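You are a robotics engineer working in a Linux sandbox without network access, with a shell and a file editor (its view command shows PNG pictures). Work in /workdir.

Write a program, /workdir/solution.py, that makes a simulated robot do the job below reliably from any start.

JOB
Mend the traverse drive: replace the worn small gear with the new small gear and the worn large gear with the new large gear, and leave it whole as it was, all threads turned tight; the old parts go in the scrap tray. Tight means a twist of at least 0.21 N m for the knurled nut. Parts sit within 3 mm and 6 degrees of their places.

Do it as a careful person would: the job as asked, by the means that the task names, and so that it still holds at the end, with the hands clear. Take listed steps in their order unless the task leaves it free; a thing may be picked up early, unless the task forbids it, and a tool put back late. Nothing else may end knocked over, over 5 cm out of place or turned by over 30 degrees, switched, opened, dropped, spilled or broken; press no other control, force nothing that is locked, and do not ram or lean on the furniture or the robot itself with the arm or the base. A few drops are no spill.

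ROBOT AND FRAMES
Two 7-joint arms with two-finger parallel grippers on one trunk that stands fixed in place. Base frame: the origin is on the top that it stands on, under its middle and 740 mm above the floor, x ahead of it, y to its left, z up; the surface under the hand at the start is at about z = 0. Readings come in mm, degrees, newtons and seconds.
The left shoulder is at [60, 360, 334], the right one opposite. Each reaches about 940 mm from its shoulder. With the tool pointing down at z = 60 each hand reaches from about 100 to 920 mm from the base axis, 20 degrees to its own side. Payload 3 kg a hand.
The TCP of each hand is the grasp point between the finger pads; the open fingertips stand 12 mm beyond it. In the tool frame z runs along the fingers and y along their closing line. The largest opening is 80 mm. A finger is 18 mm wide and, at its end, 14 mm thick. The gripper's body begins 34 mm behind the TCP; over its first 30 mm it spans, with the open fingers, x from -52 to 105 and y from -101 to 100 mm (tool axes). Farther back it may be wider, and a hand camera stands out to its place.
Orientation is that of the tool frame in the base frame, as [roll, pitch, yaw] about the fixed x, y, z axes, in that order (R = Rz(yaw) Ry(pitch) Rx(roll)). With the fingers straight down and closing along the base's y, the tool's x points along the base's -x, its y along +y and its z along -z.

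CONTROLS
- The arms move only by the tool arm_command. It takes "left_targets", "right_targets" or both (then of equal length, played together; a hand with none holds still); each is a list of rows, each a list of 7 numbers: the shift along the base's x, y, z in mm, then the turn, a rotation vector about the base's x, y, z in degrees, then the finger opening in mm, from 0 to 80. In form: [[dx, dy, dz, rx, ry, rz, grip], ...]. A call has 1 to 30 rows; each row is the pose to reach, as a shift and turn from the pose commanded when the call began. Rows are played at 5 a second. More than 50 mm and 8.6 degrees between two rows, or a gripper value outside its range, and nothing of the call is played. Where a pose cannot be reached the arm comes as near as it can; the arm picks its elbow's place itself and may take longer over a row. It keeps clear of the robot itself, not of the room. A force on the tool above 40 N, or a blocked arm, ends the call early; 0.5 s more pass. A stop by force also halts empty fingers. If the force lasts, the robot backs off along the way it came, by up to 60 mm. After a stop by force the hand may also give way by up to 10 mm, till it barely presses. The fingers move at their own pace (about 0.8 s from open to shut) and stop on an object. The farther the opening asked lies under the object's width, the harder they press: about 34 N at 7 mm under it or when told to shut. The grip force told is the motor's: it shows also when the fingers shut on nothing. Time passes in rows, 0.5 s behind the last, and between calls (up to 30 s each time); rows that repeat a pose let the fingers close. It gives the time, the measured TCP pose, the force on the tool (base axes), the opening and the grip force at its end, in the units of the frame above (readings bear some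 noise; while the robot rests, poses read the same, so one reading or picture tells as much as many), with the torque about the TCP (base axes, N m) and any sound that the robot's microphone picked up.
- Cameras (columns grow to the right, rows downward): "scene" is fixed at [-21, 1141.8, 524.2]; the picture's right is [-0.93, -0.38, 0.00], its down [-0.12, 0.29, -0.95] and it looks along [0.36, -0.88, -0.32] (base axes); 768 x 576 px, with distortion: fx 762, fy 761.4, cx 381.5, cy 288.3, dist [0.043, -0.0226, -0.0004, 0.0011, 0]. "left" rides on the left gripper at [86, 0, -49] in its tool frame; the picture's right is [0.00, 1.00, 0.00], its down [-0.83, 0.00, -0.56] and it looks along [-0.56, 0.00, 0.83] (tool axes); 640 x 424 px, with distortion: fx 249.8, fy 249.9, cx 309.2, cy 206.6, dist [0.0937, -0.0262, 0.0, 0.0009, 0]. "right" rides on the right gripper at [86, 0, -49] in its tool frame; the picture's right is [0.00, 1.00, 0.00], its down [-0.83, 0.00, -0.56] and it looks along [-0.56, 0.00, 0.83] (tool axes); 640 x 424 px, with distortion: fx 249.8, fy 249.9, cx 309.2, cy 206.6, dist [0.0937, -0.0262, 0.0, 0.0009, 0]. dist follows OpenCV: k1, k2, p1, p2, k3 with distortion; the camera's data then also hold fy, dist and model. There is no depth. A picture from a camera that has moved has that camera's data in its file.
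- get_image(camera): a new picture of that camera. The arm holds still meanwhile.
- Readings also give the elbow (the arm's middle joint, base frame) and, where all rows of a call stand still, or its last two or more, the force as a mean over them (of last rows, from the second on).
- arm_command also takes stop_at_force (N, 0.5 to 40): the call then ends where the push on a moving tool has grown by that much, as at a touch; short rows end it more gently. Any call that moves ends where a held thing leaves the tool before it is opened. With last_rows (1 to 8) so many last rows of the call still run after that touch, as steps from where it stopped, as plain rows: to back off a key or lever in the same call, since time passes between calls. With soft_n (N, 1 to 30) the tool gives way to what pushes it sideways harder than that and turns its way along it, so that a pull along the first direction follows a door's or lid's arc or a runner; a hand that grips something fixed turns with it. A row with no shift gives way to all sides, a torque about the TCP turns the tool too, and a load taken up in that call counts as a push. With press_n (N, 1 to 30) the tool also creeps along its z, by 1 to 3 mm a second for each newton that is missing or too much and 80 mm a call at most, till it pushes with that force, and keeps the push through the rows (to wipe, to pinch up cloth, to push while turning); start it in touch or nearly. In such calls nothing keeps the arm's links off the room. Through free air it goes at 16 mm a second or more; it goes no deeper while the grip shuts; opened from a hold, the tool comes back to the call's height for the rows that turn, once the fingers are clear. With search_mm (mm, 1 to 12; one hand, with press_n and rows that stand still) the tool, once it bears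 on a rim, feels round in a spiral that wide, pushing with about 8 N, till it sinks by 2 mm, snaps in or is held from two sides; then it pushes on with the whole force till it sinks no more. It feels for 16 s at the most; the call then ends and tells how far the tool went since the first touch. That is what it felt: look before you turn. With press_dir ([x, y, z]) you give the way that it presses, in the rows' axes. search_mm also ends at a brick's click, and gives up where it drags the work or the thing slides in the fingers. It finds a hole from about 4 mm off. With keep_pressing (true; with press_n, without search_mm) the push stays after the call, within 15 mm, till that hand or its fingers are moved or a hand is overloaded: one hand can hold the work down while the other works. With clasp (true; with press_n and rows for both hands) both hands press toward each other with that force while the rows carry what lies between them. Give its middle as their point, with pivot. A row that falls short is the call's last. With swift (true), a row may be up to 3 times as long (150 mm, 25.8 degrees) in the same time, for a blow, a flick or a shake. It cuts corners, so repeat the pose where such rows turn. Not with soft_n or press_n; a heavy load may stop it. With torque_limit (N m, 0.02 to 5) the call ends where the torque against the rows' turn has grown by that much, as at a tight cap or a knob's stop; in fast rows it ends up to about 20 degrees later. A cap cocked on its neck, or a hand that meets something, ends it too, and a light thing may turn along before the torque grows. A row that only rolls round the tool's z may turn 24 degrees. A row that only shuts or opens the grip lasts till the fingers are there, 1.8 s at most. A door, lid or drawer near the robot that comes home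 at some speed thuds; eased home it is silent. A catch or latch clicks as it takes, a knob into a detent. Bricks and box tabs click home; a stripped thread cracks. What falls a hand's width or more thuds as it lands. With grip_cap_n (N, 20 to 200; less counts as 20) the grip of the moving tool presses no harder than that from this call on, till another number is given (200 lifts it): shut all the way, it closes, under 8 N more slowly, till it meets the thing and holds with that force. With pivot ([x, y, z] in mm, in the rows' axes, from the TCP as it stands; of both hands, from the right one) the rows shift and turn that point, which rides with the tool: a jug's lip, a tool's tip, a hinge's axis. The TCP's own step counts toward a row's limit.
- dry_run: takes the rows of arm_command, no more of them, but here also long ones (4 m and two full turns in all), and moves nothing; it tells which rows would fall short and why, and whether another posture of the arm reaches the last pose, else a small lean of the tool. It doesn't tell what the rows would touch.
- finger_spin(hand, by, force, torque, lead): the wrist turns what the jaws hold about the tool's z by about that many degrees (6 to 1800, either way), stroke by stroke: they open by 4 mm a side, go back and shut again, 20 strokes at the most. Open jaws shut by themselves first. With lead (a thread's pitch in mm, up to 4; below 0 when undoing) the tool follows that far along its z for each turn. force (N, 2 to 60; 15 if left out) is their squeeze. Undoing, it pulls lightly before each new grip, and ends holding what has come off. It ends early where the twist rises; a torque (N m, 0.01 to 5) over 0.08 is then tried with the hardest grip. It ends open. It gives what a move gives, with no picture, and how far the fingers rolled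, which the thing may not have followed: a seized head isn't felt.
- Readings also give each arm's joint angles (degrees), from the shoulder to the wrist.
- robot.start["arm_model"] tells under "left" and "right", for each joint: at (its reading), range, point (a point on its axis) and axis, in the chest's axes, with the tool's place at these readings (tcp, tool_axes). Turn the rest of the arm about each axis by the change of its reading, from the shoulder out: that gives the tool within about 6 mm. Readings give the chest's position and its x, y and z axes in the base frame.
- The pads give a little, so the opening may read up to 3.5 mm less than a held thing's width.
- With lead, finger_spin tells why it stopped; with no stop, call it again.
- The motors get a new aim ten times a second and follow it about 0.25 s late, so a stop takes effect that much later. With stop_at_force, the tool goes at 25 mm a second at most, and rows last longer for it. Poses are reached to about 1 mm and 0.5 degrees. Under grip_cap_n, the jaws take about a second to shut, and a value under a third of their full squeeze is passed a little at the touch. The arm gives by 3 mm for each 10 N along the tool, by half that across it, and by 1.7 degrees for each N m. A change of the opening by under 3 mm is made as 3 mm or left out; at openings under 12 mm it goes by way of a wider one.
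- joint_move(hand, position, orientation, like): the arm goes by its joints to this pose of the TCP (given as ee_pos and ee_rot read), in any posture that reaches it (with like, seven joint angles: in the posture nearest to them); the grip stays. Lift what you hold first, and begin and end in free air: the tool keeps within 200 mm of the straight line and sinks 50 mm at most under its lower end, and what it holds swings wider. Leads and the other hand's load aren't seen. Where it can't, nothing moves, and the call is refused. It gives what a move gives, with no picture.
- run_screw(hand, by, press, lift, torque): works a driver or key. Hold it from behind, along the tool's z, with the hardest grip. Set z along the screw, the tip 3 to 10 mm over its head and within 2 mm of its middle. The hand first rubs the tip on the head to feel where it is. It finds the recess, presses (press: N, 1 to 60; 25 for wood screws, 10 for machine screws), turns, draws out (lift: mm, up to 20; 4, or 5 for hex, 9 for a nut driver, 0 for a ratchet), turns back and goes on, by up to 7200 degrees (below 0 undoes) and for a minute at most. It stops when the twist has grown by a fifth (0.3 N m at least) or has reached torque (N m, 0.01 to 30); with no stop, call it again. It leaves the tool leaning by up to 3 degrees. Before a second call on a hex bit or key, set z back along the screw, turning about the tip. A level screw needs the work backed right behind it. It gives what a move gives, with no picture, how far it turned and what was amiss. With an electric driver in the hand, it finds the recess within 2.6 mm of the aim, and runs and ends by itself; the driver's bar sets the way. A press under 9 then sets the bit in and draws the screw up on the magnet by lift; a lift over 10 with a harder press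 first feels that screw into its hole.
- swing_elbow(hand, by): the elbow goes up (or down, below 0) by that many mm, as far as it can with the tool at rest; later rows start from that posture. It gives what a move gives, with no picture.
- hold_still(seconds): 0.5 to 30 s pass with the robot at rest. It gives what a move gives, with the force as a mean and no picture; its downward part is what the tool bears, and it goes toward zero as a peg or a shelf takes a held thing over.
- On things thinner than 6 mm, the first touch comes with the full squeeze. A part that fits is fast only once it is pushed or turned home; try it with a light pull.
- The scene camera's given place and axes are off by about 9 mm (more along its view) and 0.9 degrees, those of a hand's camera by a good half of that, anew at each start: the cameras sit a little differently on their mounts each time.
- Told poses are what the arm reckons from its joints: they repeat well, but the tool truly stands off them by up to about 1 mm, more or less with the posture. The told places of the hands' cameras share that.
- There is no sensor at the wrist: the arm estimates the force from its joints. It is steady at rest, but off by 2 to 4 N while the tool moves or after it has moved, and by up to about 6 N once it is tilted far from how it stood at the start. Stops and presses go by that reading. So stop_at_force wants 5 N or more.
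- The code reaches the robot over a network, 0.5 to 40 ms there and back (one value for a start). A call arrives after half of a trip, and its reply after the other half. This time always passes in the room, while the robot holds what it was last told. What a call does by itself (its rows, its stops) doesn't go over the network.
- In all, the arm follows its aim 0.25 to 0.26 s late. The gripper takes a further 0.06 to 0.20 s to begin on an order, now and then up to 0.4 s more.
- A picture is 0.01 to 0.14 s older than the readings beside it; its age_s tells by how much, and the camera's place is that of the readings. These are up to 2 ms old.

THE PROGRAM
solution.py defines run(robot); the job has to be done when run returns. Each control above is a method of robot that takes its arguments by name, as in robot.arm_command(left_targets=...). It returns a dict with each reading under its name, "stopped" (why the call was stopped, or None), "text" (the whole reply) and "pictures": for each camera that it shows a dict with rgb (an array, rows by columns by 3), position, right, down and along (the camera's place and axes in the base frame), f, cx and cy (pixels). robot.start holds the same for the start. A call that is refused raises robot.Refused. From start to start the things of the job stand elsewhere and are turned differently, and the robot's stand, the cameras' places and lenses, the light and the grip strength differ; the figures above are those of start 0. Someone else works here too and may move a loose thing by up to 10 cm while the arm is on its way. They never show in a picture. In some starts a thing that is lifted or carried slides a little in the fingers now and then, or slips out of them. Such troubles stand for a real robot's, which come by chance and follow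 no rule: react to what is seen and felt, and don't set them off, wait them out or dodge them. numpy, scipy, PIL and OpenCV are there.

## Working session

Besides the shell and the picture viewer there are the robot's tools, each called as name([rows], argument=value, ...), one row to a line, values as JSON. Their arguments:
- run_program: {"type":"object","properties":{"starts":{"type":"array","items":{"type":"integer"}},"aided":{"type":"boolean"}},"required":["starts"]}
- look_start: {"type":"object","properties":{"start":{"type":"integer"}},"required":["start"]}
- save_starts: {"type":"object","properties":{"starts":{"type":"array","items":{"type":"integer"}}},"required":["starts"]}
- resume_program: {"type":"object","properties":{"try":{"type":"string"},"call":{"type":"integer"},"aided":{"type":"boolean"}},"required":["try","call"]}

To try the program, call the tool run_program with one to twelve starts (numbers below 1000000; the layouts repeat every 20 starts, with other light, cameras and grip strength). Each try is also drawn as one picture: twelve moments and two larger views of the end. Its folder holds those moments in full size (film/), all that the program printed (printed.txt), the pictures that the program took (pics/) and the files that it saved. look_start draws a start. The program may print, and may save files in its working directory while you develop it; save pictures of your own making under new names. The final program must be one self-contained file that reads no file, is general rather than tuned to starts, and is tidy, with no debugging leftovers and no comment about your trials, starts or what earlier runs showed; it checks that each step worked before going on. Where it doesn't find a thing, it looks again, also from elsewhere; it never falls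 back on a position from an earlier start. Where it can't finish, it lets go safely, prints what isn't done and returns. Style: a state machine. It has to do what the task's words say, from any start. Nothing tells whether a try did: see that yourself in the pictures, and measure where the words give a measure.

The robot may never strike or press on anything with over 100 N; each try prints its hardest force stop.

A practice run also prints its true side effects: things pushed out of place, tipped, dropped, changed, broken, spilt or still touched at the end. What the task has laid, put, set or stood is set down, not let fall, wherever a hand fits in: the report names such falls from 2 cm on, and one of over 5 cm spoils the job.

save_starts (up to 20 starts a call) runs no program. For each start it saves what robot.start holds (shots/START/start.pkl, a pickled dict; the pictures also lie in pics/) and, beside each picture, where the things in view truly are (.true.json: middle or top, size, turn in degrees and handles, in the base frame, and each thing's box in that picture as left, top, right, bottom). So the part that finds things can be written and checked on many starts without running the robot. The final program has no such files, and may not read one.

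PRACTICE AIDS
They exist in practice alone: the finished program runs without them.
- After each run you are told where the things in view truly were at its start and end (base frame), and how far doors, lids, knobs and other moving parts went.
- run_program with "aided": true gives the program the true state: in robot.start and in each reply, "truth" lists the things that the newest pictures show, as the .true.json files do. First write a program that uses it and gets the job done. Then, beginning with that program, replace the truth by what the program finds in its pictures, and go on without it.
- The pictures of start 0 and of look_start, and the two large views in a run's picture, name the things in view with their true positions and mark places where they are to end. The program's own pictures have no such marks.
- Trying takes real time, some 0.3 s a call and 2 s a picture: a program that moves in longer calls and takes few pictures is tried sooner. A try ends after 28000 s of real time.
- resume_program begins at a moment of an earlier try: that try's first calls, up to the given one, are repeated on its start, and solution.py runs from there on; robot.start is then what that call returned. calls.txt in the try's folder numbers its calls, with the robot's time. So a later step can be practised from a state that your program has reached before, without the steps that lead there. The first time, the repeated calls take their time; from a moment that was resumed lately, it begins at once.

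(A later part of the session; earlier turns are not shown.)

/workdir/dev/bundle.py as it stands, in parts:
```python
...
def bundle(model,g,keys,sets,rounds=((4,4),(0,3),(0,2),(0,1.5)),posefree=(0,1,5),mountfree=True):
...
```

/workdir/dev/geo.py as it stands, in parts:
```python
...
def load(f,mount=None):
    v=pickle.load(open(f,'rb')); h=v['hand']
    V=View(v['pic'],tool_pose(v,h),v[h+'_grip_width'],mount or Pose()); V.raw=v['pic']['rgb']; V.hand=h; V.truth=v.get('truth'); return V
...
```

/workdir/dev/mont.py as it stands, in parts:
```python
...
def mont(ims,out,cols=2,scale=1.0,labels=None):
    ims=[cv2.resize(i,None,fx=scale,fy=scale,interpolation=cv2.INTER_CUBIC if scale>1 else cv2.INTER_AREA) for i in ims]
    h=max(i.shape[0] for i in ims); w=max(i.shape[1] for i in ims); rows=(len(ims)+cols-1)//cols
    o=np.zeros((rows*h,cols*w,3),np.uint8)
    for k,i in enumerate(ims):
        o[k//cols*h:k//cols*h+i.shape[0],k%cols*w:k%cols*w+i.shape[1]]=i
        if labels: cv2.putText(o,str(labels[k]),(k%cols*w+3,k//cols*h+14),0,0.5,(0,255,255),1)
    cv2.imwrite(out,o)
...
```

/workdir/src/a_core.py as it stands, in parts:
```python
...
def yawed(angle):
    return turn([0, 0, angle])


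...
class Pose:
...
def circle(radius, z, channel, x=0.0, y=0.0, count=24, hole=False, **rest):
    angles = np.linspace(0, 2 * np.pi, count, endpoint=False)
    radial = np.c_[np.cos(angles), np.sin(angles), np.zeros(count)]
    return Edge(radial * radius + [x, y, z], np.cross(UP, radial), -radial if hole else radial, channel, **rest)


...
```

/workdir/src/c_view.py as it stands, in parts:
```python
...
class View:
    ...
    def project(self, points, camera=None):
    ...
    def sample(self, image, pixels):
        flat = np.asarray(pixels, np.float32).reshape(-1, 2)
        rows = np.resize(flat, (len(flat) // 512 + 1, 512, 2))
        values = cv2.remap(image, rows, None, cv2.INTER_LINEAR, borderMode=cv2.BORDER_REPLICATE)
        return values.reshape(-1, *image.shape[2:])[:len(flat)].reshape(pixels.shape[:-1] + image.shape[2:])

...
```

View /workdir/pics/m.png

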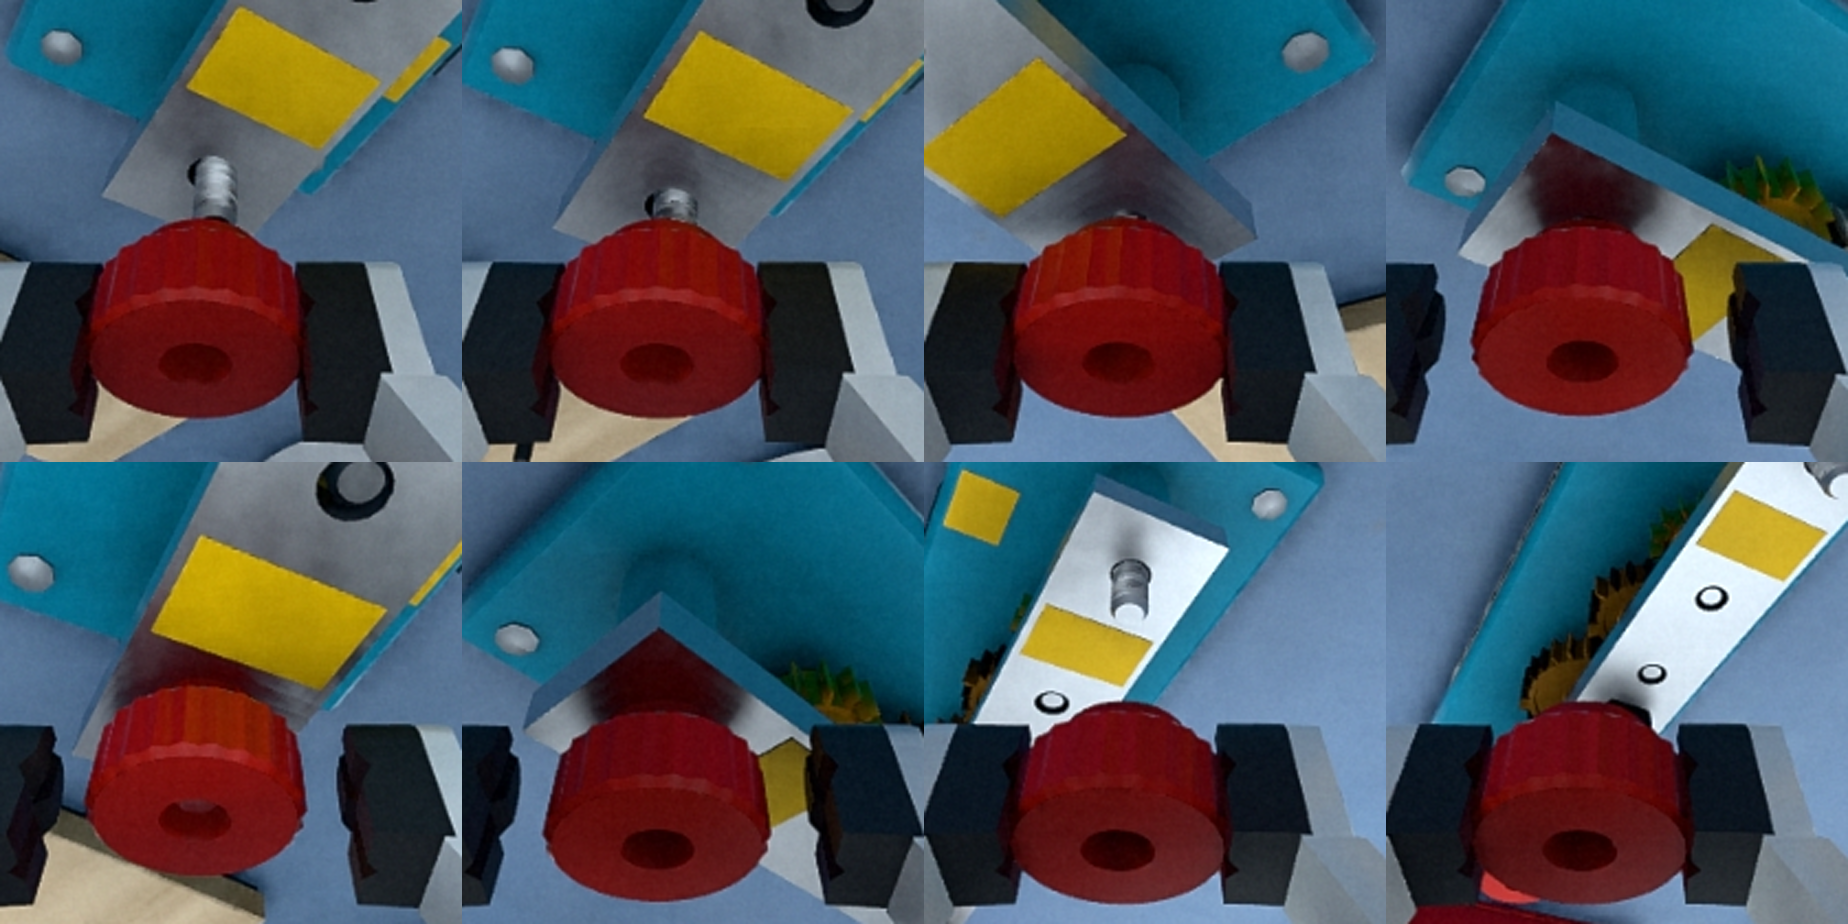

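View /workdir/pics/m2.png

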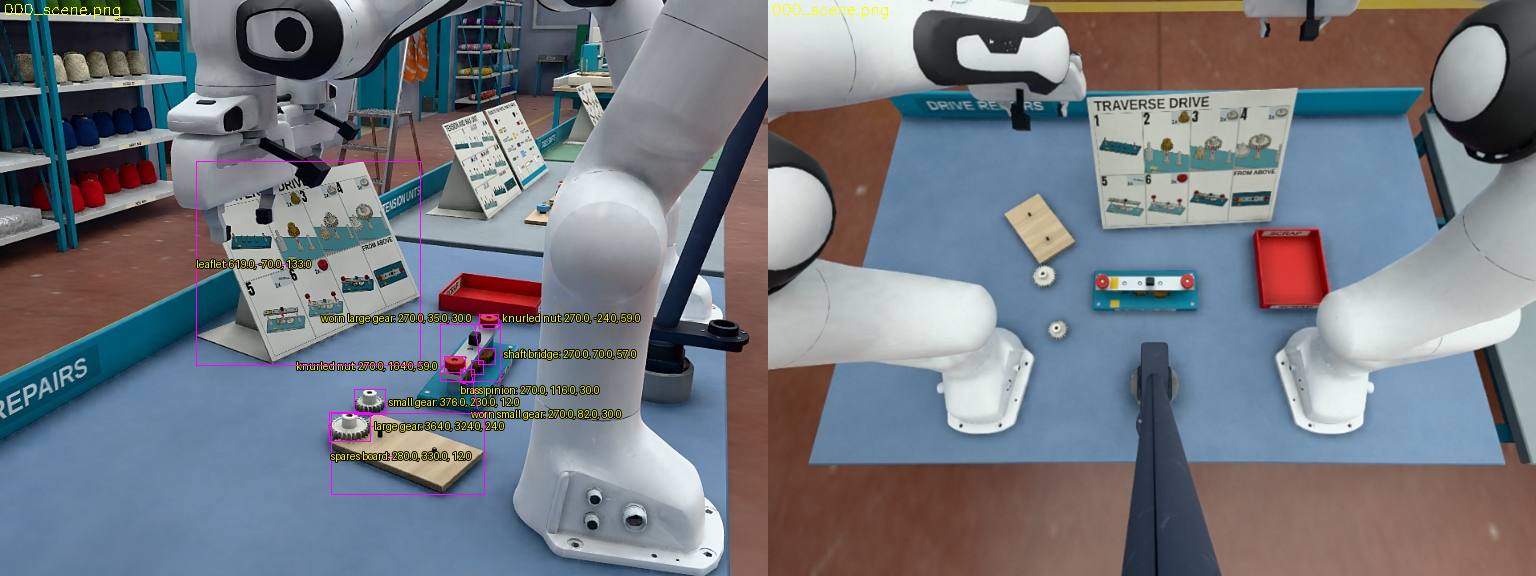

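```bash
cd /workdir && cat > dev/t3.py <<'E'
exec(open('/workdir/dev/bundle.py').read().split("if __name__=='__main__':\n    g=dict")[0])
_,M=pickle.load(open('/workdir/dev/g.pkl','rb'))
st=pickle.load(open('/workdir/shots/0/start.pkl','rb')); print(st.keys()); print(str(st['arm_model'])[:700])
ims=[]
for s in(20,21,22,23,25,27,28,31):
    T=pickle.load(open(f'/workdir/runs/013_start{s}/truth.pkl','rb'))
    V=load(f'/workdir/runs/013_start{s}/v_sL1.pkl',Pose(*M[(s,'l')])); W=load(f'/workdir/runs/013_start{s}/v_sL2.pkl',Pose(*M[(s,'l')])); U=load(f'/workdir/runs/013_start{s}/v_sR1.pkl',Pose(*M[(s,'r')]))
    D=Pose(np.r_[T['shaft bridge']['centre'][:2],0]); B=Pose(np.r_[T['spares board']['centre'][:2],0],yawed(T['spares board']['yaw']+90))
    L=Pose(np.r_[T['leaflet']['centre'][:2],0],yawed(T['leaflet']['yaw']+90))*Pose([-96.5,0,0])
    c=lambda v,p:v.sample(v.rgb,v.project(np.array([p],float)))[0].round().astype(int).tolist()
    print(s,'teal',c(V,D([-35,0,14])),'yel',c(V,D([0,69,51])),'nut',c(V,D([9,94,67])),'brd',c(W,B([0,20,12])),'leaf',c(V,L([3,0,6])),'gear',c(W,np.array(T['large gear']['centre'])+[0,17,-2]),'tray',c(U,T['scrap tray']['centre']),'bridge',c(V,D([0,-55,51])))
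    if s in(20,22,25,27):
      for v in(V,W):
        im=v.raw[...,::-1].copy()
        P=np.vstack([L([[t*.454,y,t*.891] for t in range(0,300,15) for y in(-210,210)]+[[0,y,0] for y in range(-210,211,20)]),B([[x,y,12] for x in(-85,85) for y in(-50,50)]+[[-40,0,24],[40,0,24]])])
        for p in v.project(P): cv2.circle(im,tuple(p.round().astype(int)),1,(0,255,0),-1)
        ims.append(im)
mont(ims[:6],'/workdir/pics/m.png',3)
E
python dev/t3.py
```

```text
dict_keys(['stopped', 'text', 'time_s', 'left_ee_pos', 'left_ee_rot', 'left_wrist_force', 'left_moment', 'left_grip_width', 'left_gripper_force', 'left_joint angles', 'left_elbow', 'right_ee_pos', 'right_ee_rot', 'right_wrist_force', 'right_moment', 'right_grip_width', 'right_gripper_force', 'right_joint angles', 'right_elbow', 'chest position', 'chest axes', 'pictures', 'arm_model'])
{'left': {'at': [-7.29, -23.67, 0.91, 147.0, 0.64, 56.7, -6.72], 'range': [[-164.0, 164.0], [-99.0, 99.0], [-164.0, 164.0], [6.0, 174.0], [-164.0, 164.0], [-33.0, 179.0], [-209.0, 119.0]], 'point': [[60.0, 360.0, 0.0], [60.0, 360.0, 0.0], [-65.9, 343.9, 289.4], [9.3, 352.2, 322.6], [373.0, 394.3, 180.5], [373.0, 394.3, 180.5], [460.4, 404.4, 73.5]], 'axis': [[0.0, 0.0, -1.0], [-0.127, 0.9919, 0.0], [0.3983, 0.051, -0.9159], [-0.1124, 0.9936, 0.0064], [-0.8298, -0.0974, 0.5495], [-0.1186, 0.9929, -0.003], [0.0002, 0.003, 1.0]], 'slides': [False, False, False, False, False, False, False], 'tcp': [460.3, 404.1, -26.5], 'tool_axes': [[-1.0, -0.0015, 0.0002], [-0.0015, 1.0, -0.003], [-0.0002, -0.
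20 teal [27, 111, 143] yel [201, 168, 30] nut [183, 48, 45] brd [194, 181, 157] leaf [152, 159, 166] gear [195, 202, 202] tray [202, 48, 49] bridge [230, 245, 264]
21 teal [30, 118, 153] yel [214, 177, 29] nut [197, 48, 45] brd [209, 189, 165] leaf [170, 177, 181] gear [89, 94, 96] tray [193, 50, 53] bridge [238, 251, 268]
22 teal [41, 112, 144] yel [182, 177, 53] nut [182, 65, 64] brd [192, 180, 160] leaf [148, 156, 160] gear [204, 214, 216] tray [207, 59, 59] bridge [182, 195, 209]
23 teal [25, 108, 138] yel [216, 180, 40] nut [189, 51, 49] brd [214, 198, 172] leaf [164, 171, 175] gear [179, 188, 186] tray [193, 49, 51] bridge [225, 239, 259]
25 teal [33, 113, 144] yel [211, 177, 38] nut [189, 52, 47] brd [207, 191, 165] leaf [152, 159, 162] gear [195, 201, 201] tray [194, 48, 47] bridge [240, 256, 275]
27 teal [22, 112, 145] yel [200, 168, 28] nut [182, 52, 47] brd [196, 181, 157] leaf [152, 161, 169] gear [197, 205, 206] tray [200, 56, 56] bridge [218, 234, 254]
28 teal [34, 117, 150] yel [214, 181, 49] nut [196, 66, 65] brd [196, 204, 206] leaf [152, 161, 166] gear [197, 206, 207] tray [213, 59, 61] bridge [211, 223, 241]
31 teal [33, 118, 152] yel [210, 176, 32] nut [187, 50, 46] brd [166, 173, 173] leaf [180, 193, 209] gear [204, 214, 214] tray [208, 53, 54] bridge [226, 240, 260]
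```

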